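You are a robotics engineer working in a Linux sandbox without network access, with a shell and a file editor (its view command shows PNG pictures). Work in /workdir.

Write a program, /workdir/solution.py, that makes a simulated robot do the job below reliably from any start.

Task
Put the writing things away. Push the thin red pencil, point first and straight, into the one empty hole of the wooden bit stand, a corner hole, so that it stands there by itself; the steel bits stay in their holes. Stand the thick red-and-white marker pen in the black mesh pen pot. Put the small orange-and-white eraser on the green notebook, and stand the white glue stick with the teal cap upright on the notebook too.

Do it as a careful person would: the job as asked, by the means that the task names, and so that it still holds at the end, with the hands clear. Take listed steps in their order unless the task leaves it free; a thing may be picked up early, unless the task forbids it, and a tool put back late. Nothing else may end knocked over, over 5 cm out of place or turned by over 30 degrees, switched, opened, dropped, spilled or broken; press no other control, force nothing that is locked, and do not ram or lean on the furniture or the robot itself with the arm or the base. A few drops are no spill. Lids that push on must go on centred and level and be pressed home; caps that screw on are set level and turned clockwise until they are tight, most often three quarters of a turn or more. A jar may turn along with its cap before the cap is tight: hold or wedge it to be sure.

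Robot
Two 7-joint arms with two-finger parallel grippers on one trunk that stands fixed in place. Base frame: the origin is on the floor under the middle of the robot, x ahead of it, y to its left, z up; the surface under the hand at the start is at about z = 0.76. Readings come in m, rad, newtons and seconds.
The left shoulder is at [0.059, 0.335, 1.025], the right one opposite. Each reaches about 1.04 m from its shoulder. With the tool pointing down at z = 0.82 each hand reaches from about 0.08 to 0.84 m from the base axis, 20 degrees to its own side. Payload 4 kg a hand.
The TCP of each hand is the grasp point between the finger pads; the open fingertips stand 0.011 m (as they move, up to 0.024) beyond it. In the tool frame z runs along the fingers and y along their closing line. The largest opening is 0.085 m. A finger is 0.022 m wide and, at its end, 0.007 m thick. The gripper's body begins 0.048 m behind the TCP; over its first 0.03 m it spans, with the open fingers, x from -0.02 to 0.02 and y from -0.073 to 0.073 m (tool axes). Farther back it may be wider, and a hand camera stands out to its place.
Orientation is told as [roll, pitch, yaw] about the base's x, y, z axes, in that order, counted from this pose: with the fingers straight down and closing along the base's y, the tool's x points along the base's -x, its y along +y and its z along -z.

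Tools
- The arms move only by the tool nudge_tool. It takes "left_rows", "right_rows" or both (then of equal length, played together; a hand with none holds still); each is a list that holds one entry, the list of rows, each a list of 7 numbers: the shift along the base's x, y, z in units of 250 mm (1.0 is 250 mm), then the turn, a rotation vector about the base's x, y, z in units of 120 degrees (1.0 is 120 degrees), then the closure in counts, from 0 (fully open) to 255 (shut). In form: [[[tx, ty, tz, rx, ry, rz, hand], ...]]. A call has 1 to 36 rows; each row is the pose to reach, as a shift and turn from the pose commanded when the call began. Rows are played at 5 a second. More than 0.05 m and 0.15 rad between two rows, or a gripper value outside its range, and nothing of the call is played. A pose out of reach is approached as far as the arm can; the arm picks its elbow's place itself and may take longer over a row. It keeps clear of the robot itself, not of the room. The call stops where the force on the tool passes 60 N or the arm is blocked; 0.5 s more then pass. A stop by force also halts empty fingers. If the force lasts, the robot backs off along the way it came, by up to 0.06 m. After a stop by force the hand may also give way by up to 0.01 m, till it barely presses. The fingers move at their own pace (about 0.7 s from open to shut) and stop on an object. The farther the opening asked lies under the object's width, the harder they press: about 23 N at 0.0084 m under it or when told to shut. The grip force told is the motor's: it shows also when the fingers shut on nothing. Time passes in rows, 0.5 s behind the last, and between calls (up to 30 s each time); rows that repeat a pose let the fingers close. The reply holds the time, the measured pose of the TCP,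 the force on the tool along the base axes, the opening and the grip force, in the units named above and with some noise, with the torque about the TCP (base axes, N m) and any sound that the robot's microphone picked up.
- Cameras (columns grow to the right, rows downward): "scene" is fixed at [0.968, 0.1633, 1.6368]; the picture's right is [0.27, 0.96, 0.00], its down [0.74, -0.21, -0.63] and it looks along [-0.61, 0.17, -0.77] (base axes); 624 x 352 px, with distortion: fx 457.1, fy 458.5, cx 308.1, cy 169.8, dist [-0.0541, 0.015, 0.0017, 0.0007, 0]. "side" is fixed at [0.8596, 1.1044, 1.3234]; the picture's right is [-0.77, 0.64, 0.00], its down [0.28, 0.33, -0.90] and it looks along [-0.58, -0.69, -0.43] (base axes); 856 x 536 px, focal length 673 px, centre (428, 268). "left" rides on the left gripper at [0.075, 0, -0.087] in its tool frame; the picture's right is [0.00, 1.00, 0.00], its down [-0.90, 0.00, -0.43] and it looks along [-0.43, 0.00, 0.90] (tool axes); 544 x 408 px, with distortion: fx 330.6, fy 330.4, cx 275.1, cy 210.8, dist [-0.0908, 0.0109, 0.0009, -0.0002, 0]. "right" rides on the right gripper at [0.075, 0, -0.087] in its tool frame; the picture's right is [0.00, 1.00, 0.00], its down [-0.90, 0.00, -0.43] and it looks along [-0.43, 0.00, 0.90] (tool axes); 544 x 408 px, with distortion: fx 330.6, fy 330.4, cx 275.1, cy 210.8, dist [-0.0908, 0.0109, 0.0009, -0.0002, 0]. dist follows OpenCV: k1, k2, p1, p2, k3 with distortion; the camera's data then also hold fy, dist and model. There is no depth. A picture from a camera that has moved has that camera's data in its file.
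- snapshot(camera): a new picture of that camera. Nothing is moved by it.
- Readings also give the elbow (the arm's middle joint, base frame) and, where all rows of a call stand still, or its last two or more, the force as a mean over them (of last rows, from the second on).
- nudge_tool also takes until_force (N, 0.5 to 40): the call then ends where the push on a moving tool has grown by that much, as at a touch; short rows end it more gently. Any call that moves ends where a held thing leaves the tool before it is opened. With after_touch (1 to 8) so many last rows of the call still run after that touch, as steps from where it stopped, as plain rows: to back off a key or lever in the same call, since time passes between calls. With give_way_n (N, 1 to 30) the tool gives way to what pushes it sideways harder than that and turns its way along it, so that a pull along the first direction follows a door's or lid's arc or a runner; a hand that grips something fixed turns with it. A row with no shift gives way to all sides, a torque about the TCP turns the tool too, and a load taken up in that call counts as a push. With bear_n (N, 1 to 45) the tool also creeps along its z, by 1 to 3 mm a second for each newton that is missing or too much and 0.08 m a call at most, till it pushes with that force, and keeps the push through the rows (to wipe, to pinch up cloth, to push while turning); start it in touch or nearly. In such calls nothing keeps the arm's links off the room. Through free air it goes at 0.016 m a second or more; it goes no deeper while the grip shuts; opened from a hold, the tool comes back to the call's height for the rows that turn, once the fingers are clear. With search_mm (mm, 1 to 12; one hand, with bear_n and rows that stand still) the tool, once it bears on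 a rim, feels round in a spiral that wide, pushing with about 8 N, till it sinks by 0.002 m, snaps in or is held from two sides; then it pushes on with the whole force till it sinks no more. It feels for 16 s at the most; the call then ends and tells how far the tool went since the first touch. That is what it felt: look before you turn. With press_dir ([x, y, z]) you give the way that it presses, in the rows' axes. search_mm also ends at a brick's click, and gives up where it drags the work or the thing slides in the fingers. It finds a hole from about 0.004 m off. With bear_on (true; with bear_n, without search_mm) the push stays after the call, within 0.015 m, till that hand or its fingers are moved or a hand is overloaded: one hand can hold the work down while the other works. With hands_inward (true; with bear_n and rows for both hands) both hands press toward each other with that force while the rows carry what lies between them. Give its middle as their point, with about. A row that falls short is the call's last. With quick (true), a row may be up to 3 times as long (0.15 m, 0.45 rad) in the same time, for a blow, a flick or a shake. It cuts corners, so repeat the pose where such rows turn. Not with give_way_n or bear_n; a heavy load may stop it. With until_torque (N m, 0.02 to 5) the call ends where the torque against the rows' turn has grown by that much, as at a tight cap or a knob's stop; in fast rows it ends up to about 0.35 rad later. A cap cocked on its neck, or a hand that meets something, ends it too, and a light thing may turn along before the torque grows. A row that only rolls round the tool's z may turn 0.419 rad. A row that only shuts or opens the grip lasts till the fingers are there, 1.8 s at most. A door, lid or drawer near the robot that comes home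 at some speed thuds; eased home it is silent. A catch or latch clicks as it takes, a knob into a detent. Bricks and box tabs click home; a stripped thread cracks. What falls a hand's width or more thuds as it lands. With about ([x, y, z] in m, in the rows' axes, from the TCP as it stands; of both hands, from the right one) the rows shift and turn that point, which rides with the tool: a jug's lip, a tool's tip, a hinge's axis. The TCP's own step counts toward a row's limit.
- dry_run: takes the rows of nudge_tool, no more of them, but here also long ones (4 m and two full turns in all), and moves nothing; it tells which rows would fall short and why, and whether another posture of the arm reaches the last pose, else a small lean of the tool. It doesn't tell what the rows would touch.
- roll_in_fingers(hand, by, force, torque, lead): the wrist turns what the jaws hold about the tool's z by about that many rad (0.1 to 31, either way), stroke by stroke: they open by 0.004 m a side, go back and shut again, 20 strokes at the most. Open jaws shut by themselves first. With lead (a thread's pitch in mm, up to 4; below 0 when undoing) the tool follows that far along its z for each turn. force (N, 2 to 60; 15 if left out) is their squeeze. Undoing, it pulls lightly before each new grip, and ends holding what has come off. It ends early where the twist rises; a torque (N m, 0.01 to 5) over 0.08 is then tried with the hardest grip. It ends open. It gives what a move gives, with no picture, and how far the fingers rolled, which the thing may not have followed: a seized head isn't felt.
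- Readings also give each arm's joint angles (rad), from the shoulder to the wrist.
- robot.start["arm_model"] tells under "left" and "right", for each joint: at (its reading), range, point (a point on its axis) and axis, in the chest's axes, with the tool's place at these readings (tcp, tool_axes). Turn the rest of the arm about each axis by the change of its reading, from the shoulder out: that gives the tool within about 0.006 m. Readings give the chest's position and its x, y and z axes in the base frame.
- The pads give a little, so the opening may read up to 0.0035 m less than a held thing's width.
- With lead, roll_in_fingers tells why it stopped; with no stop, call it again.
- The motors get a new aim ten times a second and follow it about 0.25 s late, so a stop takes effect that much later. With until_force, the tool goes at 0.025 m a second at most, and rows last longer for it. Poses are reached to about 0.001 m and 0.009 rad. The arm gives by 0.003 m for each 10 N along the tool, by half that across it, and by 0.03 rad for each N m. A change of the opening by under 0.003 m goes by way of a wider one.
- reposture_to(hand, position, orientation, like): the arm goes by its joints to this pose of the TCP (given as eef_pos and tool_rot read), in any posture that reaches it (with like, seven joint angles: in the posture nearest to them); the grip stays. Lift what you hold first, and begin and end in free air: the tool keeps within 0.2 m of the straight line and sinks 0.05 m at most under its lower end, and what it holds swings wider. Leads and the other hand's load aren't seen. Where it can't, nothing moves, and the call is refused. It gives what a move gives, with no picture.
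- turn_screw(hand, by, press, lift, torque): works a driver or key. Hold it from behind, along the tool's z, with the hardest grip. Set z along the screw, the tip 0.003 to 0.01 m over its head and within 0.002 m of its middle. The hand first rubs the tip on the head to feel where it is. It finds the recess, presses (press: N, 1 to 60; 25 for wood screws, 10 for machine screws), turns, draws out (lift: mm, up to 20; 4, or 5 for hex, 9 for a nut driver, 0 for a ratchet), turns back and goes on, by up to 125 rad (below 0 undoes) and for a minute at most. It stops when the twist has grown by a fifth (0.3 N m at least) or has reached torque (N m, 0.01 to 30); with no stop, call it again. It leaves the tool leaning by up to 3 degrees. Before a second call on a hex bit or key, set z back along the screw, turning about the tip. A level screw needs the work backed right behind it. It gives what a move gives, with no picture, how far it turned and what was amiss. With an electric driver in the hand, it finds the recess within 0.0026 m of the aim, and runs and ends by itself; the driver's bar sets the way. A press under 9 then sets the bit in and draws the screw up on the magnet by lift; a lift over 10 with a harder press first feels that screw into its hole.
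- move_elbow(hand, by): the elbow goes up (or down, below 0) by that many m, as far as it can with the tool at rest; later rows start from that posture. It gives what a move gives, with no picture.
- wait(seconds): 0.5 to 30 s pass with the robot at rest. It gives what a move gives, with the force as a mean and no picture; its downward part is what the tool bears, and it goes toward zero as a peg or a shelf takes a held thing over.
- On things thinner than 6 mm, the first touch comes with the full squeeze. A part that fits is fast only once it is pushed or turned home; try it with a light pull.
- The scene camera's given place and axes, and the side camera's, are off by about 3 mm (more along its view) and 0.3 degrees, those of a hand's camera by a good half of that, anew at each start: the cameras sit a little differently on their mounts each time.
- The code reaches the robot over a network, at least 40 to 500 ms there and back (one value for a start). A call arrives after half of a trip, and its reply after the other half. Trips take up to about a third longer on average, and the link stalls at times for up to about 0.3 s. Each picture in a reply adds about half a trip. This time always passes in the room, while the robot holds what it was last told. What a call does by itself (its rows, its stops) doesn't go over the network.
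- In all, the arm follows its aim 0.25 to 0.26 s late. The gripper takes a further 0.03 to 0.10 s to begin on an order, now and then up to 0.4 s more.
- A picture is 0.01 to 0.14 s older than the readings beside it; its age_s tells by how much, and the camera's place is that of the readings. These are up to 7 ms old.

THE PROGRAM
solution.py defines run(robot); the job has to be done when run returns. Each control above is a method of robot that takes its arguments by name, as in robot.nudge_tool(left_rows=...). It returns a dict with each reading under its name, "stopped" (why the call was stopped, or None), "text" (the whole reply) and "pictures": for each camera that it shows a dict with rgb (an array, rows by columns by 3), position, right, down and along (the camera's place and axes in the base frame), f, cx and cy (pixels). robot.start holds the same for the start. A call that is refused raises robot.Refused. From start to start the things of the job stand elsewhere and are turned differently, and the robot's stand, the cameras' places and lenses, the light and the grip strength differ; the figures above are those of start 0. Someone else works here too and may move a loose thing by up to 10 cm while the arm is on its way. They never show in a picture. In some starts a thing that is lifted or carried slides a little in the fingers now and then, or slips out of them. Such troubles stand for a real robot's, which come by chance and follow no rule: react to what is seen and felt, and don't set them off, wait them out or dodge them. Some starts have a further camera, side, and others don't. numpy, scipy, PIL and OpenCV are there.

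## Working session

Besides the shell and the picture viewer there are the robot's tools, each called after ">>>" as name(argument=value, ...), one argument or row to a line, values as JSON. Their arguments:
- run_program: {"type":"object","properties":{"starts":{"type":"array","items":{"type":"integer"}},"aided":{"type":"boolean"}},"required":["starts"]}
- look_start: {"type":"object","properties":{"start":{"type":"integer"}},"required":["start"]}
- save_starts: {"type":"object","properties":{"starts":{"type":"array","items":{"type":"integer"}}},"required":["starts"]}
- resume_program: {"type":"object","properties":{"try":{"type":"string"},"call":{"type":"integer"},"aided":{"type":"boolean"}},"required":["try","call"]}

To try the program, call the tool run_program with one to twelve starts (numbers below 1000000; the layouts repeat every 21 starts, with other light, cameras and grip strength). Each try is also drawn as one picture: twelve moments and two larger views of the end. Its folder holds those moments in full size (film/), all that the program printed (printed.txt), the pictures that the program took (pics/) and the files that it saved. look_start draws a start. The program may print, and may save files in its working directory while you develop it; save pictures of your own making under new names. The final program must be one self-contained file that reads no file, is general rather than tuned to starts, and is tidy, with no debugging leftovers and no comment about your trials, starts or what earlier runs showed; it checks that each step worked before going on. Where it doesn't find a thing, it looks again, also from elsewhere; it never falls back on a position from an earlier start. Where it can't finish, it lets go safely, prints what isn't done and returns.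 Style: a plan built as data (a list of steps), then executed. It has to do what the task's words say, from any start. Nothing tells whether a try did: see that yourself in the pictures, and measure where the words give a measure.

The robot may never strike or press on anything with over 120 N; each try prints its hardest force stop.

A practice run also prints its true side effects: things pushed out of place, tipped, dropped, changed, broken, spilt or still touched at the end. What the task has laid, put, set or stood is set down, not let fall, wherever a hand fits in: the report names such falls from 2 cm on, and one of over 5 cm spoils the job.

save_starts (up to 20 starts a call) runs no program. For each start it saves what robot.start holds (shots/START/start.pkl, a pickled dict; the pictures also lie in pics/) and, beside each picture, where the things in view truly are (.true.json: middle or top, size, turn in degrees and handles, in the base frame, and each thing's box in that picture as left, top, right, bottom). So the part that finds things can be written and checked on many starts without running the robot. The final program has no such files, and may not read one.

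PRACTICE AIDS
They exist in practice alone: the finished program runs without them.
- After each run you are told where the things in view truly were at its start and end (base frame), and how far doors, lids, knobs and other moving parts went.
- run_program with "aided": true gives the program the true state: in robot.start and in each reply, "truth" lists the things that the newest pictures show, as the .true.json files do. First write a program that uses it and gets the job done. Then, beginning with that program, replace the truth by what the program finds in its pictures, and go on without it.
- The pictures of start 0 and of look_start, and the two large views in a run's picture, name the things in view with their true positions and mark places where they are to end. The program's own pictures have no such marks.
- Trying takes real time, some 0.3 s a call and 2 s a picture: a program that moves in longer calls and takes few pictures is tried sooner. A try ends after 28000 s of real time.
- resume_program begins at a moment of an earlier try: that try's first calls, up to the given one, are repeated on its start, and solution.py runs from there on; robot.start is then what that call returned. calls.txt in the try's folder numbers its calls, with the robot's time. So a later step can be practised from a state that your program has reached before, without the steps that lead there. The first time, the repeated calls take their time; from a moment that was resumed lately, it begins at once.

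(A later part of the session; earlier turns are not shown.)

```bash
cd /workdir && cat src/00_head.py src/10_things.py src/20_vision.py
```

```text
"""Put the writing things away: pencil into the bit stand, marker into the pen pot,
eraser and glue stick onto the notebook.

Things are found by fitting small colour models to the pictures. Every move is chosen
with a model of the arm and of what stands on the table. The job itself is the list PLAN.
"""
import itertools
from collections import deque
from contextlib import suppress
from dataclasses import dataclass, replace

import cv2
import numpy as np
from scipy.spatial.transform import Rotation
from scipy.stats import theilslopes

TABLE = 0.76
UP = np.array([0.0, 0.0, 1.0])
HANDS = ("left", "right")


class Setback(Exception):
    """A try at a step went wrong in a way that another try may mend."""


class Slipped(Setback):
    """The held thing has left the fingers."""


class Stalled(Setback):
    """An arm didn't get where it was to go."""


class Awkward(Setback):
    """A thing lies so that no grip serves to put it away."""


class Missing(Setback):
    """A search all over the table hasn't found a thing."""


def unit(v):
    return v / np.maximum(np.linalg.norm(v, axis=-1, keepdims=True), 1e-9)


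def level(yaw):
    """Level unit vector(s) with this heading."""
    yaw = np.asarray(yaw, float)
    return np.stack([np.cos(yaw), np.sin(yaw), np.zeros_like(yaw)], -1)


def wrap(angle):
    return (angle + np.pi) % (2 * np.pi) - np.pi


def ramp(x, zero, one):
    return np.clip((x - zero) / (one - zero), 0.0, 1.0)


def apart(a, b):
    """Distance between two points as seen from above."""
    return float(np.hypot(a[0] - b[0], a[1] - b[1]))


def grid(*axes):
    return np.array(list(itertools.product(*axes)), float)


# ---------------------------------------------------------------- the things

@dataclass(frozen=True)
class Kind:
    """Size and looks of a thing. Its own x runs along its length; z points up or,
    on a round thing, toward the camera. A patch is (colour, wanted, weight, points)."""
    size: tuple
    round: bool = False
    key: str = ""           # the colour by which it is first noticed ...
    key_x: float = 0.0      # ... and where along its length that colour lies
    patches: tuple = ()
    sway: float = 0.0       # how far its top may lean out when it stands
    stances: tuple = ((0, 0.0),)    # its x level (0), up (1) or down (-1), and how much that is expected


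def barrel(start, end, radius, count):
    """Points on the near side of a round thing."""
    return np.array([[x, radius * np.sin(a), radius * np.cos(a)]
                     for x in np.linspace(start, end, count) for a in (-0.75, 0.0, 0.75)])


def flanks(start, end, offset, count):
    return grid(np.linspace(start, end, count), (-offset, offset), (0.0,))


def outline(start, end, half_width, heights, count=5):
    """Points round a rectangle."""
    sides = grid(np.linspace(start, end, count), (-half_width, half_width), heights)
    return np.vstack([sides, grid((start, end), (-half_width / 3, half_width / 3), heights)])


HOLES = grid((-0.048, -0.024, 0.0, 0.024, 0.048), (-0.013, 0.013), (0.0095,))
CORNER_HOLES = HOLES[np.abs(HOLES[:, 0]) > 0.04]
HOLE_DEPTH = 0.009
BIT_HEIGHT = 0.016          # above the stand
PAINT_END = 0.0714          # from the pencil's middle toward its point
PAINT_LENGTH = 0.136
POT_FLOOR = 0.005

KINDS = {
    "pencil": Kind((0.172, 0.0076, 0.0076), True, "red", 0.0, (
        ("red", True, 3.0, barrel(-0.055, 0.066, 0.003, 9)),
        ("red", True, 1.0, np.vstack([barrel(-0.061, -0.058, 0.003, 2), barrel(0.0695, 0.0725, 0.003, 2)])),
        ("red", False, 1.0, np.vstack([barrel(-0.068, -0.065, 0.003, 2), barrel(0.0765, 0.0795, 0.002, 2)])),
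        ("red", False, 1.5, flanks(-0.055, 0.066, 0.008, 7)),
        ("white", True, 0.4, barrel(-0.074, -0.066, 0.002, 3)),
        ("pink", True, 0.3, barrel(-0.083, -0.080, 0.002, 2)),
        ("tan", True, 0.4, barrel(0.077, 0.083, 0.001, 3))), 0.008),
    "marker": Kind((0.135, 0.018, 0.018), True, "red", 0.043, (
        ("red", True, 3.0, barrel(0.021, 0.064, 0.0085, 6)),
        ("white", True, 2.0, barrel(-0.056, 0.014, 0.008, 6)),
        ("red", True, 0.5, barrel(-0.065, -0.063, 0.005, 2)),
        ("red", False, 1.0, np.vstack([flanks(0.022, 0.064, 0.015, 4), flanks(0.076, 0.082, 0.003, 2)])),
        ("white", False, 0.3, flanks(-0.05, 0.01, 0.014, 4))), 0.045, ((0, 0.0), (1, -0.1), (-1, -0.1))),
    "glue": Kind((0.097, 0.025, 0.025), True, "teal", 0.036, (
        ("teal", True, 3.0, np.vstack([barrel(0.016, 0.045, 0.0115, 4), flanks(0.018, 0.045, 0.010, 3),
                                       grid((0.047,), (0.0,), (-0.009, 0.0))])),
        ("teal", False, 1.5, np.vstack([flanks(0.018, 0.045, 0.018, 4), grid((0.055,), (-0.006, 0.006), (-0.016,))])),
        ("white", True, 0.8, np.vstack([barrel(-0.024, 0.008, 0.011, 4), barrel(-0.045, -0.040, 0.011, 2)])),
        ("white", False, 0.2, flanks(-0.044, 0.0, 0.018, 4))), 0.0, ((0, 0.0), (1, 0.1))),
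    "eraser": Kind((0.062, 0.022, 0.012), False, "orange", -0.012, (
        ("orange", True, 3.0, outline(-0.029, 0.006, 0.009, (-0.004, 0.006), 4)),
        ("white", True, 2.0, outline(0.013, 0.028, 0.008, (0.006,), 3)),
        ("orange", False, 1.5, outline(-0.043, 0.024, 0.022, (0.0,), 5)),
        ("white", False, 0.4, outline(0.012, 0.042, 0.021, (0.0,), 3)[[0, 1, 2, 3, 4, 5, 8, 9]]))),
    "notebook": Kind((0.21, 0.15, 0.013), False, "green", 0.0, (
        ("green", True, 2.0, outline(-0.100, 0.100, 0.068, (0.0065,), 7)),
        ("green", True, 1.0, grid(np.linspace(-0.08, 0.08, 5), (-0.045, 0.0, 0.045), (0.0065,))),
        ("green", False, 1.0, outline(-0.117, 0.117, 0.087, (0.0,), 7)))),
    "stand": Kind((0.128, 0.056, 0.019), False, "wood", 0.0, (
        ("wood", True, 2.0, outline(-0.061, 0.061, 0.0255, (0.0095,), 9)),
        ("wood", True, 1.0, grid((-0.058, -0.036, -0.012, 0.012, 0.036, 0.058), (-0.013, 0.0, 0.013), (0.0095,))),
        ("wood", False, 2.0, outline(-0.080, 0.080, 0.044, (0.0,), 7)),
        ("wood", False, 0.3, HOLES))),
    "pot": Kind((0.098, 0.08, 0.08), True),
}
PENCIL_IN_HOLE = replace(KINDS["pencil"], patches=(
    ("red", True, 3.0, barrel(-0.058, 0.045, 0.0016, 9)),
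    ("red", True, 0.7, barrel(-0.059, -0.054, 0.0016, 2)),
    ("red", False, 1.0, barrel(-0.069, -0.065, 0.002, 2)),
    ("red", False, 1.5, flanks(-0.055, 0.066, 0.007, 7)),
    ("pink", True, 0.5, barrel(-0.083, -0.079, 0.0016, 2))))


@dataclass
class Thing:
    """Where a thing is: its middle and the direction of its length."""
    name: str
    centre: np.ndarray
    axis: np.ndarray
    score: float = 1.0

    @property
    def kind(self):
        return KINDS[self.name]

    @property
    def yaw(self):
        return float(np.arctan2(self.axis[1], self.axis[0]))

    @property
    def upright(self):
        return abs(self.axis[2]) > 0.7

    @property
    def slope(self):
        """The sine of its lean, if it is upright."""
        return float(np.hypot(*self.axis[:2]))

    @property
    def height(self):
        return self.kind.size[0 if self.upright else 2]

    @property
    def top(self):
        return self.centre[2] + self.height / 2

    @property
    def foot(self):
        return self.centre[2] - self.height / 2

    @property
    def frame(self):
        """Axes of a thing that lies flat, as columns."""
        return np.column_stack([self.axis, np.cross(UP, self.axis), UP])

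    def point(self, local):
        return self.centre + np.asarray(local) @ self.frame.T

    def inset(self, points):
        """How far points lie inside the outline of a thing that lies flat."""
        local = (np.asarray(points) - self.centre) @ self.frame
        return (np.array(self.kind.size[:2]) / 2 - np.abs(local[..., :2])).min(-1)


def in_hole(thing):
    return thing.name == "pencil" and thing.upright


def outline_of(thing):
    """Points spread over a thing, to tell how much of it a picture shows."""
    length, width, _ = thing.kind.size
    spine = thing.centre + np.linspace(-0.5, 0.5, 7)[:, None] * length * thing.axis
    sides = np.array([[1, 0, 0], [0, 1, 0]]) if thing.upright else thing.frame.T[1:2]
    return np.vstack([spine + way * width / 2 * side for side in sides for way in (-1, 1)])


# ---------------------------------------------------------------- seeing

FOUND = 0.62    # a fit this good counts as a sighting
UNSEEN = 0.55   # what a hidden point adds to a fit


def colour_maps(rgb):
    """For each colour name, how much each pixel looks like it (0 to 1)."""
    hue, sat, value = cv2.split(cv2.cvtColor(rgb.astype(np.float32) / 255, cv2.COLOR_RGB2HSV))
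    hue = (hue + 60) % 360 - 60
    coloured = ramp(sat * value, 0.05, 0.11)

    def hues(low, high, soft):
        return ramp(hue, low - soft, low + soft) * ramp(hue, high + soft, high - soft) * coloured

    lit = ramp(value, 0.22, 0.36)
    maps = {
        "red": hues(-16, 14, 3) * ramp(sat, 0.38, 0.58),
        "pink": hues(-16, 17, 4) * ramp(sat, 0.18, 0.32) * lit,
        "orange": hues(11.5, 38, 2) * ramp(sat - 0.14 * ramp(hue, 17, 29), 0.26, 0.42) * ramp(value, 0.26, 0.46),
        "tan": hues(20, 46, 4) * ramp(sat, 0.22, 0.40) * lit,
        "wood": hues(22, 42, 4) * ramp(sat, 0.22, 0.34) * ramp(sat, 0.82, 0.70) * ramp(value, 0.28, 0.44),
        "green": hues(85, 145, 8) * ramp(sat, 0.18, 0.30),
        "teal": hues(155, 195, 6) * ramp(sat, 0.25, 0.42),
        "white": ramp(sat, 0.38, 0.24) * ramp(value, 0.15, 0.85),
    }
    return {name: image.astype(np.float32) for name, image in maps.items()}


def sample(image, pixels):
    """The image's values at pixel positions of any shape."""
    flat = np.clip(pixels, -9, 9999).reshape(-1, 2).astype(np.float32)
    padded = np.resize(flat, (len(flat) // 1024 + 1, 1024, 2))
    values = cv2.remap(image, padded, None, cv2.INTER_LINEAR, borderMode=cv2.BORDER_CONSTANT)
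    return values.reshape(-1)[:len(flat)].reshape(pixels.shape[:-1])


class View:
    """A picture with its camera. `covered` lists corner sets of what blocks the view."""

    def __init__(self, picture, covered=()):
        self.rgb = np.asarray(picture["rgb"], np.uint8)
        self.eye = np.array(picture["position"], float)
        self.axes = np.array([picture[key] for key in ("right", "down", "along")], float)
        self.focal = np.array([picture["f"], picture.get("fy", picture["f"])], float)
        self.middle = np.array([picture["cx"], picture["cy"]], float)
        self.dist = np.array(picture.get("dist", np.zeros(5)), float)
        self.colour = colour_maps(self.rgb)
        self.shade = np.log(self.rgb.astype(np.float32).mean(2) + 12)
        self.open = np.ones(self.rgb.shape[:2], np.float32)
        for corners in covered:
            hull = cv2.convexHull(np.round(self.project(corners, limit=9.0)).astype(np.int32))
            cv2.fillConvexPoly(self.open, hull, 0.0)

    def project(self, points, limit=1.3):
        local = (np.asarray(points) - self.eye) @ self.axes.T
        depth = np.maximum(local[..., 2], 1e-3)
        x, y = np.clip(local[..., 0] / depth, -limit, limit), np.clip(local[..., 1] / depth, -limit, limit)
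        k1, k2, p1, p2 = self.dist[:4]
        r2 = np.minimum(x * x + y * y, 2.0)
        scale = 1 + r2 * (k1 + k2 * r2)
        u = x * scale + 2 * p1 * x * y + p2 * (r2 + 2 * x * x)
        v = y * scale + 2 * p2 * x * y + p1 * (r2 + 2 * y * y)
        return np.stack([u, v], -1) * self.focal + self.middle

    def rays(self, pixels):
        matrix = np.array([[self.focal[0], 0, self.middle[0]], [0, self.focal[1], self.middle[1]], [0, 0, 1]])
        flat = cv2.undistortPoints(np.array(pixels, float).reshape(-1, 1, 2), matrix, self.dist)[:, 0]
        return unit(np.column_stack([flat, np.ones(len(flat))]) @ self.axes)

    def on_plane(self, pixels, z):
        rays = self.rays(pixels)
        return self.eye + rays * ((z - self.eye[2]) / np.minimum(rays[:, 2:], -1e-3))

    def shows(self, points):
        """The share of these points that is in the picture and not covered."""
        return float(sample(self.open, self.project(points)).mean())

    def match(self, kind, centres, axes, tops=UP):
        """How well the picture agrees (0 to 1) with a thing of this kind at each of many poses."""
        end_on = 0.0
        if kind.round:
            tops = self.eye - centres
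            tops = tops - axes * (tops * axes).sum(-1, keepdims=True)
            end_on = ramp(np.linalg.norm(tops, axis=-1), 0.06, 0.025)
        tops = unit(np.broadcast_to(tops, centres.shape))
        frames = np.stack([axes, np.cross(tops, axes), tops], 1)
        total = 0.0
        for colour, wanted, weight, points in kind.patches:
            pixels = self.project(centres[:, None] + points @ frames)
            value, seen = sample(self.colour[colour], pixels), sample(self.open, pixels)
            agreement = (seen * (value if wanted else 1 - value) + (1 - seen) * UNSEEN).mean(1)
            if colour != kind.key:
                agreement += end_on * (UNSEEN - agreement)
            total = total + weight * np.log(0.1 + 0.9 * agreement)
        return np.exp(total / sum(patch[2] for patch in kind.patches))


def climb(score, start, steps, shrinks=5):
    """Pattern search for the best parameters; `score` rates many sets at once."""
    best, moves = np.array(start, float), grid(*[(0, -1, 1)] * len(steps)) * steps
    for _ in range(40):
        scores = score(best + moves)
        index = int(np.argmax(scores))
        best = best + moves[index]
        if index == 0:
            moves, shrinks = moves / 2, shrinks - 1
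            if shrinks == 0:
                break
    return best, float(scores[index])


def in_workspace(points):
    return (points[..., 0] > 0.15) & (points[..., 0] < 1.2) & (np.abs(points[..., 1]) < 1.2)


def find(view, name, support=TABLE, upright=0, near=None, within=0.15, avoid=()):
    """The best fit of a thing that rests at the height `support`, or None. It lies flat, or
    stands with its x pointing up (`upright` 1) or down (-1)."""
    kind = KINDS[name]
    z = support + kind.size[0 if upright else 2] / 2
    mask = (view.colour[kind.key] * view.open > 0.5).astype(np.uint8)
    _, labels, stats, _ = cv2.connectedComponentsWithStats(mask)
    if len(rows) < 4:
        return None
    seeds = view.on_plane(np.column_stack([columns, rows]), z + upright * kind.key_x)
    pixel_area = (np.linalg.norm(seeds - view.eye, axis=1) / view.focal[0]) ** 2
    keep = in_workspace(seeds) & (stats[labels[rows, columns], cv2.CC_STAT_AREA] * pixel_area < 0.06)
    if near is not None:
        keep &= np.linalg.norm(seeds[:, :2] - near[:2], axis=1) < within + abs(kind.key_x)
    for place in avoid:
        keep &= np.linalg.norm(seeds[:, :2] - place[:2], axis=1) > kind.size[0] / 2
    if not keep.any():
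        return None
    cell = max(0.005, kind.size[1] / 5)
    seeds = seeds[keep]
    seeds = seeds[np.unique(np.round(seeds[:, :2] / cell), axis=0, return_index=True)[1], :2]
    seeds = seeds[::len(seeds) // 700 + 1]
    if near is not None and not kind.round:     # its middle may be hidden
        seeds = np.vstack([seeds, near[:2] + disc(3.7 * cell, cell / 2)])
    yaws = [0.0] if upright else np.linspace(-np.pi, np.pi, 60 if name == "pencil" else 24, endpoint=False)

    def poses(params):
        axes = np.tile(upright * UP, (len(params), 1)) if upright else level(params[:, 2])
        return np.column_stack([params[:, :2], np.full(len(params), z)]), axes

    def score(params):
        return view.match(kind, *poses(params))

    guesses = np.column_stack([np.repeat(seeds, len(yaws), 0), np.tile(yaws, len(seeds))])
    if not upright:
        guesses[:, :2] -= kind.key_x * level(guesses[:, 2])[:, :2]
    scores = score(guesses)
    fits = []
    for _ in range(4):
        guess = guesses[np.argmax(scores)]
        fits.append(climb(score, guess, [0.004, 0.004, 0.06]))
        alike = np.linalg.norm(guesses[:, :2] - guess[:2], axis=1) < 0.03
        scores[alike & (np.abs(wrap(guesses[:, 2] - guess[2])) < 0.8)] = 0.0
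    params, quality = max(fits, key=lambda fit: fit[1])
    centres, axes = poses(params[None])
    return Thing(name, centres[0], axes[0], quality)
```

```bash
cd /workdir && cat src/25_pot.py src/26_stand.py src/28_hand.py src/30_model.py
```

```text
def ring_strength(view, xs, ys, z, radius):
    """For each place of a grid, how clearly a level ring of this radius shows round it."""
    cell = xs[1] - xs[0]
    plane = np.stack([*np.meshgrid(xs, ys, indexing="ij"), np.full((len(xs), len(ys)), z)], -1)
    pixels = view.project(plane)
    shade = cv2.GaussianBlur(sample(cv2.GaussianBlur(view.shade, (0, 0), 0.7), pixels), (0, 0), 0.6)
    dull = 1 - np.max([view.colour[name] for name in ("red", "orange", "wood", "green", "teal")], axis=0)
    seen = cv2.erode(sample(view.open, pixels), np.ones((5, 5)))
    along_x, along_y = np.gradient(shade)
    weight = seen * sample(dull, pixels) / (along_x ** 2 + along_y ** 2 + 0.035 ** 2)
    offsets = np.arange(-int(radius / cell) - 4, int(radius / cell) + 5) * cell
    dx, dy = np.meshgrid(offsets, offsets, indexing="ij")
    ring = np.exp(-0.5 * ((np.hypot(dx, dy) - radius) / 0.0018) ** 2)
    ring, turn = ring / ring.sum(), 2 * np.arctan2(dy, dx)
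    return (cv2.filter2D((along_x ** 2 - along_y ** 2) * weight, -1, ring * np.cos(turn), borderType=0)
            + cv2.filter2D(2 * along_x * along_y * weight, -1, ring * np.sin(turn), borderType=0))


def find_pot(views, near=None, within=0.15, avoid=()):
    """The black pot hardly differs from the table; its rim and its foot show as rings."""
    height, cell = KINDS["pot"].size[0], 0.002
    if near is None:
        xs, ys = np.arange(0.15, 1.1, cell), np.arange(-0.9, 1.1, cell)
    else:
        xs, ys = (np.arange(c - within - 0.05, c + within + 0.05, cell) for c in near[:2])
    total = 0.0
    for view in views:
        rim = ring_strength(view, xs, ys, TABLE + height - 0.002, 0.0385)
        foot = ring_strength(view, xs, ys, TABLE + 0.003, 0.036)
        slack = np.ones((3, 3) if len(views) == 1 else (5, 5))
        strength = np.maximum(0.7 * rim + 0.3 * cv2.dilate(foot, np.ones((3, 3))), 0)
        total = total + cv2.GaussianBlur(cv2.dilate(strength, slack), (0, 0), 1.0)
    for place in avoid:
        total[np.hypot(xs[:, None] - place[0], ys - place[1]) < 0.04] = 0.0
    i, j = np.unravel_index(np.argmax(total), total.shape)
    return Thing("pot", np.array([xs[i], ys[j], TABLE + height / 2]), UP, float(total[i, j]))


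def circle(radius, count=12):
    return radius * level(np.linspace(-np.pi, np.pi, count, endpoint=False))


def disc(radius, step):
    """Points of a square grid within a circle."""
    points = step * grid(*[np.arange(-int(radius / step), int(radius / step) + 1)] * 2)
    return points[np.hypot(*points.T) <= radius]


def fit_holes(view, stand):
    """The stand placed more exactly by its pattern of holes; the score says how clear that is."""
    shade = cv2.GaussianBlur(view.shade, (0, 0), 1.0)
    inner = np.vstack([circle(0.0025, 6), [0.003 * UP, 0.006 * UP]])

    def score(params):
        along = level(params[:, 2])
        frames = np.stack([along, np.cross(UP, along), np.broadcast_to(UP, along.shape)], 1)
        centres = np.column_stack([params[:, :2], np.full(len(params), stand.centre[2])])
        holes = (centres[:, None] + HOLES @ frames)[:, :, None]
        around = view.project(holes + circle(0.009, 8))
        contrast = np.median(sample(shade, around), -1) - sample(shade, view.project(holes + inner)).mean(-1)
        seen, wood = sample(view.open, around).min(-1), sample(view.colour["wood"], around).mean(-1)
        return (seen * np.tanh(contrast / 0.5) * wood + (1 - seen) * 0.2).mean(-1)

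    shifts = grid(np.arange(-0.03, 0.031, 0.003), np.arange(-0.012, 0.013, 0.003), (-0.06, 0.0, 0.06))
    guesses = np.column_stack([stand.point(shifts * [1, 1, 0])[:, :2], stand.yaw + shifts[:, 2]])
    params, clarity = climb(score, guesses[np.argmax(score(guesses))], [0.001, 0.001, 0.02], shrinks=3)
    return Thing("stand", np.append(params[:2], stand.centre[2]), level(params[2]), clarity)


def emptiness(view, holes):
    """For each hole, how brown it is inside: an empty one shows wood, the others steel."""
    pixels = view.project(holes[:, None] + np.vstack([circle(0.0012, 6) + z * UP for z in (0.0, 0.002, 0.004)]))
    red, blue = (sample(view.rgb[..., channel].astype(np.float32), pixels).sum(1) for channel in (0, 2))
    return (red - blue) / (red + blue + 1)


def centre_hole(view, hole):
    """The middle of the dark disc nearest to where the hole is thought to be, and its contrast."""
    offsets = np.arange(-0.0075, 0.0076, 0.0003)
    places = hole + grid(offsets, offsets, (0.0,))
    inside, outside = (sample(view.shade, view.project(places[:, None] + circle(radius, 24)))
                       for radius in (0.003, 0.005))
    contrast = np.tanh((outside - inside) / 0.5).mean(1)
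    return places[np.argmax(contrast)], float(contrast.max())


def edge(positions, profile):
    """Where a profile falls most steeply."""
    fall = profile[:-8] - profile[8:]
    return np.average(positions[4:-4], weights=np.maximum(fall - 0.4 * fall.max(), 1e-9))


def paint_ends(view, centre, axis):
    """Where the rear and the front end of the pencil's paint seem to be, measured from where the
    pencil is thought to be: two distances along it and two beside it (NaN where unseen)."""
    across = unit(np.cross(axis, view.eye - centre))
    image = view.rgb.astype(np.float32) @ np.float32([1, -2, 1])

    def redness(lengths, sides, toward=0.0):
        points = lengths[..., None] * axis + sides[..., None] * across + toward * np.cross(across, axis)
        return sample(image, view.project(centre + points))

    sides, stations = np.arange(-0.012, 0.0121, 0.0001), np.linspace(-0.04, 0.05, 10)
    middles = []
    for station in stations:
        profile = redness(station + np.linspace(-0.005, 0.005, 15)[:, None], sides).mean(0)
        middle = sides[np.argmax(np.convolve(profile, np.ones(75), "same"))]
        borders = [middle + outward * np.arange(0.0017, 0.006, 0.0001) for outward in (-1, 1)]
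        middles.append(np.mean([edge(border, np.interp(border, sides, profile)) for border in borders]))
    slope, offset = theilslopes(middles, stations, method="joint")[:2]

    def spine(lengths):
        band = offset + slope * lengths[:, None] + np.linspace(-0.0015, 0.0015, 7)
        return redness(lengths[:, None], band, 0.0036).mean(1)

    def end_of(inner, outer):
        outward = np.sign(outer - inner)
        lengths = np.arange(inner, outer, 0.0005 * outward)
        last = np.argmax(np.cumsum(ramp(spine(lengths), 12, 32) - 0.5))
        window = lengths[last] + outward * np.arange(-0.0045, 0.0026, 0.0001)
        return edge(window, spine(window)) if 4 < last < len(lengths) - 4 else np.nan

    front = end_of(0.02, 0.12)
    rear = np.nan if np.isnan(front) else end_of(front - 0.122, front - 0.152)
    return np.array([rear, front]), offset + slope * np.array([front - PAINT_LENGTH, front])


def find_standing(views, name, kind, foot, play, lean, ways_up):
    """The best fit of a rod whose foot is within `play` of a place and whose slope is at most `lean`."""
    fits = []
    feet, slopes = disc(play, 0.014), disc(lean, 0.7 * kind.size[1] / kind.size[0])
    guesses = np.array([[*place, *slope] for place in feet for slope in slopes])
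    for way_up in ways_up:
        def poses(params):
            axes = unit(np.column_stack([params[:, 2:], np.ones(len(params))]))
            return foot + params[:, :2] @ np.eye(2, 3) + axes * kind.size[0] / 2, way_up * axes

        def score(params):
            allowed = (np.hypot(*params[:, :2].T) <= play) & (np.hypot(*params[:, 2:].T) <= lean)
            return allowed * np.prod([view.match(kind, *poses(params)) for view in views], 0) ** (1 / len(views))

        steps = kind.size[1] * np.array([0.22, 0.22, 2.0, 2.0])
        params, quality = climb(score, guesses[np.argmax(score(guesses))], steps, shrinks=3)
        fits.append(Thing(name, *(value[0] for value in poses(params[None])), quality))
    return max(fits, key=lambda fit: fit.score)


def find_in_pot(view, place):
    floor = np.append(place[:2], TABLE + POT_FLOOR)
    return find_standing([view], "marker", KINDS["marker"], floor, 0.036, 0.7, (1, -1))


def find_in_hole(views, floor):
    return find_standing(views, "pencil", PENCIL_IN_HOLE, floor, 0.007, 0.55, (-1,))


# ---------------------------------------------------------------- the hand

MAX_OPENING = 0.085
PAD_HALF_WIDTH = 0.011
CAMERA = np.array([0.075, 0.0, -0.087])
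CLEAR_SIGHT = np.array([-0.2, 0.0, 0.98])


def tool_frame(yaw, tilt):
    """Tool axes (columns) with a level closing line. The camera's side faces `yaw`; with
    `tilt` above 0 the fingers point that way too and the camera is on top."""
    yaw, tilt = np.broadcast_arrays(yaw, tilt)
    ahead, tilt = level(yaw), tilt[..., None]
    x, z = np.cos(tilt) * ahead + np.sin(tilt) * UP, np.sin(tilt) * ahead - np.cos(tilt) * UP
    return np.stack([x, np.cross(z, x), z], -1)


def fingertip(opening):
    """How far the fingertips stand beyond the TCP."""
    return float(np.interp(opening, [0.0, 0.018, 0.031, 0.045, 0.065, 0.085],
                           [0.0243, 0.0242, 0.0234, 0.0218, 0.0177, 0.011]))


def finger_corners(opening):
    """Corner sets, in the tool frame, of the parts of the fingers that the hand's camera sees."""
    tip, gap = fingertip(opening), opening / 2
    pad = grid((-0.012, 0.012), (gap - 0.001, gap + 0.009), (tip + 0.001, tip - 0.04))
    joint = grid((-0.014, 0.014), (gap, gap + 0.018), (tip - 0.028, tip - 0.06))
    link = np.vstack([grid((-0.015, 0.015), (gap + 0.012, gap + 0.026), (tip - 0.038,)),
                      grid((-0.02, 0.02), (0.004, 0.075), (-0.055,))])
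    return [part * [1, side, 1] for part in (pad, joint, link) for side in (-1, 1)]


def hand_balls(opening):
    """Balls (x, y, z, radius) in the tool frame that enclose the hand up to the wrist."""
    tip, gap = fingertip(opening), opening / 2
    finger = np.array([[0, gap + 0.001, tip - 0.010, 0.010], [0, gap + 0.003, tip - 0.028, 0.012],
                       [0, gap + 0.015, tip - 0.050, 0.016], [0, gap / 2 + 0.034, -0.060, 0.020]])
    body = [[0, 0, -0.088, 0.040], [0, 0, -0.130, 0.045], [0, 0, -0.170, 0.055], [0, 0, -0.220, 0.050],
            [0, 0, -0.265, 0.050], [0, 0, -0.310, 0.060], [0.083, 0, -0.100, 0.028], [-0.048, 0, -0.110, 0.030]]
    return np.vstack([finger, finger * [1, -1, 1, 1], body])


def pose_of(position, yaw, tilt):
    """Poses are rows of five numbers: the TCP's place, yaw and tilt."""
    position, yaw, tilt = np.asarray(position, float), np.asarray(yaw, float), np.asarray(tilt, float)
    return np.stack(np.broadcast_arrays(*np.moveaxis(position, -1, 0), yaw, tilt), -1)


def axes_of(poses):
    return tool_frame(poses[..., 3], poses[..., 4])


def pose_with(local, at, yaw, tilt):
    """The pose(s) that bring a point of the tool frame to the place `at`."""
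    return pose_of(at - tool_frame(yaw, tilt) @ np.asarray(local, float), yaw, tilt)


def moved(poses, up=0.0, back=0.0, aside=0.0, across=0.0):
    """Poses raised, drawn back along the fingers, or shifted level toward the camera's side
    or along the closing line."""
    shift = up * UP + axes_of(poses) @ [0.0, across, -back] + aside * level(poses[..., 3])
    return pose_of(poses[..., :3] + shift, poses[..., 3], poses[..., 4])


def looking_at(point, yaw, tilt, distance):
    """The pose(s) from which the hand's camera sees a point clear of the fingers."""
    return pose_with(CAMERA + distance * CLEAR_SIGHT, point, yaw, tilt)


@dataclass
class Load:
    """What a hand holds, in the tool frame. `down` is to point down when it is put away."""
    name: str
    centre: np.ndarray
    axis: np.ndarray
    down: np.ndarray
    width: float

    @property
    def endwise(self):
        return abs(self.down @ self.axis) > 0.7

    @property
    def foot(self):
        return self.centre + self.down * KINDS[self.name].size[0 if self.endwise else 2] / 2

    @property
    def tilt(self):
        """The tool's tilt at which it is the right way up."""
        return float(np.arctan2(-self.down[0], self.down[2]))

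    def at(self, pose):
        """The thing, as it is with the hand in this pose."""
        return Thing(self.name, pose[:3] + axes_of(pose) @ self.centre, axes_of(pose) @ self.axis)

    def balls(self):
        length, width, _ = KINDS[self.name].size
        spine = self.centre + np.linspace(-1, 1, 5)[:, None] * self.axis * (length - width) / 2
        return np.column_stack([spine, np.full(5, width / 2)])

    def corners(self):
        balls = self.balls()
        return (balls[[0, -1], None, :3] + grid(*[(-1, 1)] * 3) * (balls[0, 3] + 0.001)).reshape(-1, 3)


# ---------------------------------------------------------------- choosing poses and routes

UPPER_ARM, FOREARM, WRIST_TO_TCP = 0.4208, 0.3143, 0.3095
JOINT_SIGNS = {"left": np.array([-1, 1, 1, 1, 1, 1, 1]), "right": np.array([1, 1, -1, 1, -1, 1, -1])}
# Lowest and highest angles: shoulder swing (outward), elbow, forearm roll, wrist, tool roll.
EASY = np.array([[-0.8, 0.6, -1.8, 0.5, -2.4], [1.8, 2.2, 1.8, 1.7, 2.4]])
UTMOST = np.array([[-1.5, 0.2, -2.8, 0.12, -3.4], [2.4, 2.5, 2.8, 1.98, 3.4]])
RULED_OUT = 100.0           # costs are counted in seconds; this much means "not this way"
SPEED, TURN_SPEED = 0.22, 0.66
CRUISE = TABLE + 0.11       # on the way, hand and load stay above this ...
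BERTH = 0.03                # ... and this far from every known thing
YAWS = np.linspace(-np.pi, np.pi, 24, endpoint=False)


def posture(shoulder, poses):
    """Joint angles, elbow and wrist of the arm with its elbow up."""
    axes = axes_of(poses)
    wrist = poses[..., :3] - WRIST_TO_TCP * axes[..., 2]
    way = wrist - shoulder
    reach = np.linalg.norm(way, axis=-1)
    cosine = (reach ** 2 - UPPER_ARM ** 2 - FOREARM ** 2) / (2 * UPPER_ARM * FOREARM)
    bend = np.arccos(np.clip(cosine, -1, 1)) - np.maximum(cosine - 1, 0)
    swing = np.arctan2(way[..., 1], way[..., 0])
    lean = np.arccos(way[..., 2] / reach) - np.arctan2(FOREARM * np.sin(bend), UPPER_ARM + FOREARM * np.cos(bend))
    forearm = tool_frame(swing, np.pi - lean - bend) * [-1, -1, 1]
    hand = np.swapaxes(forearm, -1, -2) @ axes * [-1, -1, 1]
    angles = [swing, lean, np.zeros_like(lean), bend, np.arctan2(hand[..., 1, 2], hand[..., 0, 2]),
              np.arccos(np.clip(hand[..., 2, 2], -1, 1)), np.arctan2(hand[..., 2, 1], -hand[..., 2, 0])]
    return np.stack(angles, -1), wrist - FOREARM * forearm[..., 2], wrist


def strain(shoulder, angles):
    """The cost of postures near the ends of the joints' ranges."""
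    angles = angles[..., [0, 3, 4, 5, 6]] * [np.sign(shoulder[1]), 1, 1, 1, 1]
    excess = np.maximum(((angles[..., None, :] - EASY) / (UTMOST - EASY)).max(-2), 0)
    return (5 * excess ** 2 + RULED_OUT * ramp(excess, 1.0, 1.1)).sum(-1)


def placed(shoulder, poses, balls):
    """Middles and radii of the tool's balls and of the forearm's at these poses."""
    _, elbow, wrist = posture(shoulder, poses)
    middles = poses[..., None, :3] + balls[:, :3] @ np.swapaxes(axes_of(poses), -1, -2)
    forearm = wrist[..., None, :] + np.array([[0.25], [0.5], [0.75]]) * (elbow - wrist)[..., None, :]
    return np.concatenate([middles, forearm], -2), np.append(balls[:, 3], [0.055] * 3)


def posts_of(thing):
    """Upright cylinders (x, y, radius, top) that enclose a thing."""
    length, width, _ = thing.kind.size
    if thing.upright:
        return [[*thing.centre[:2], thing.kind.sway + (width + length * thing.slope) / 2, thing.top]]
    if thing.name == "notebook":
        points = thing.point(grid((-0.072, 0, 0.072), (-0.043, 0.043), (0,)))
        middles = [[*point[:2], 0.038, thing.top] for point in points]
    else:
        along = np.linspace(-1, 1, int(length / 0.03) + 1) * (length - width) / 2
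        top = thing.top + (BIT_HEIGHT if thing.name == "stand" else 0.0)
        middles = [[*(thing.centre + x * thing.axis)[:2], 0.55 * width, top] for x in along]
    corners = grid((-1, 1), (-1, 1), (0,)) * (np.array(thing.kind.size) / 2 - 0.007) if width > 0.05 else ()
    return middles + [[*thing.point(corner)[:2], 0.009, thing.top] for corner in corners]


def gaps(middles, radii, posts):
    """Each ball's distance from the nearest post."""
    beside = np.hypot(middles[..., :1] - posts[:, 0], middles[..., 1:2] - posts[:, 1]) - posts[:, 2]
    above = middles[..., 2:] - posts[:, 3]
    outside = np.hypot(np.maximum(beside, 0), np.maximum(above, 0))
    return (outside + np.minimum(np.maximum(beside, above), 0)).min(-1) - radii


def pose_cost(shoulder, poses, balls, posts):
    """The cost of poses that strain the arm or bring it close to things."""
    gap = gaps(*placed(shoulder, poses, balls), posts).min(-1)
    closeness = 10 * ramp(gap, BERTH, 0.0) ** 2 + 10 * ramp(gap, 0.008, 0.002) + RULED_OUT * ramp(gap, 0.002, -0.004)
    return strain(shoulder, posture(shoulder, poses)[0]) + closeness


def duration(steps):
    """How long the arm takes for these changes of pose."""
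    return np.maximum(np.linalg.norm(steps[..., :3], axis=-1) / SPEED,
                      np.linalg.norm(steps[..., 3:], axis=-1) / TURN_SPEED)


def nearest_turn(poses, start):
    """The same poses with their yaw counted the short way round from `start`."""
    return pose_of(poses[..., :3], start[..., 3] + wrap(poses[..., 3] - start[..., 3]), poses[..., 4])


def wound(shoulder, poses, start, roll=None):
    """The same poses with their yaw counted the way round that the last joint, now at `roll`,
    can go from `start`."""
    before, after = posture(shoulder, start)[0], posture(shoulder, poses)[0]
    roll = before[6] if roll is None else roll + wrap(before[6] - roll)
    nearest = roll + wrap(after[..., 6] - roll)
    turn = after[..., 0] - before[0] + roll - np.where(np.abs(nearest) < 3.25, nearest, after[..., 6])
    return nearest_turn(poses, pose_of(poses[..., :3], start[3] + turn, 0.0))


def route_cost(shoulder, roll, routes, balls, posts):
    """The cost of routes of equally many corners; `roll` is the last joint's present angle."""
    steps = np.diff(routes, axis=1)
    share = np.linspace(0, 1, 12, endpoint=False)[:, None]
    poses = (routes[:, :-1, None] + share * steps[:, :, None]).reshape(len(routes), -1, 5)
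    poses = np.concatenate([poses, routes[:, -1:]], 1)
    angles = np.unwrap(posture(shoulder, poses)[0], axis=1)
    angles[..., 6] += 2 * np.pi * np.round((roll - angles[:, :1, 6]) / (2 * np.pi))
    strains = strain(shoulder, angles)
    middles, radii = placed(shoulder, poses, balls)
    gap, height = gaps(middles, radii, posts), middles[..., 2] - radii
    least_gap, least_height = BERTH, CRUISE
    for end in (slice(0, 1), slice(-1, None)):
        away = middles - middles[:, end]
        least_gap = np.minimum(least_gap, gap[:, end] - 0.002 + 0.25 * np.linalg.norm(away, axis=-1))
        least_height = np.minimum(least_height, height[:, end] - 0.004 + 0.7 * np.linalg.norm(away[..., :2], axis=-1))
    closeness = np.maximum(least_gap - gap, 0).max((1, 2)) + 0.4 * np.maximum(least_height - height, 0).max((1, 2))
    length = duration(steps).sum(1) + 2 * np.linalg.norm(steps[..., :3], axis=-1).sum(1)
    return length + np.maximum(strains.max(1) - strains[:, 0], strains[:, -1]) + RULED_OUT * closeness / 0.015


def best_route(start, goal, cost):
    """Bends the straight way at two corners for as long as that lowers its cost."""
    rng = np.random.default_rng(0)
    route = np.linspace(start, goal, 4)
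    raised = np.array([[start, moved(start, up=up), moved(goal, up=max(start[2] + up - goal[2], 0)), goal]
                       for up in (0.03, 0.06, 0.1, 0.15, 0.2, 0.26)])
    trials = np.concatenate([route[None], raised])
    for spread in (1.0, 1.0, 0.7, 0.7, 0.5, 0.5, 0.3, 0.3, 0.2):
        costs = cost(trials)
        route = trials[np.argmin(costs)]
        trials = np.repeat(route[None], 40, 0)
        changes = rng.normal(size=(36, 2, 5)) * (rng.random((36, 2, 5)) < 0.3)
        trials[4:, 1:3] += changes * spread * [0.05, 0.05, 0.07, 0.6, 0.4]
        trials[1:4] += np.array([0.15, 0.4, 1.0])[:, None, None] * (np.linspace(start, goal, 4) - route)
    return route, float(costs.min())
```

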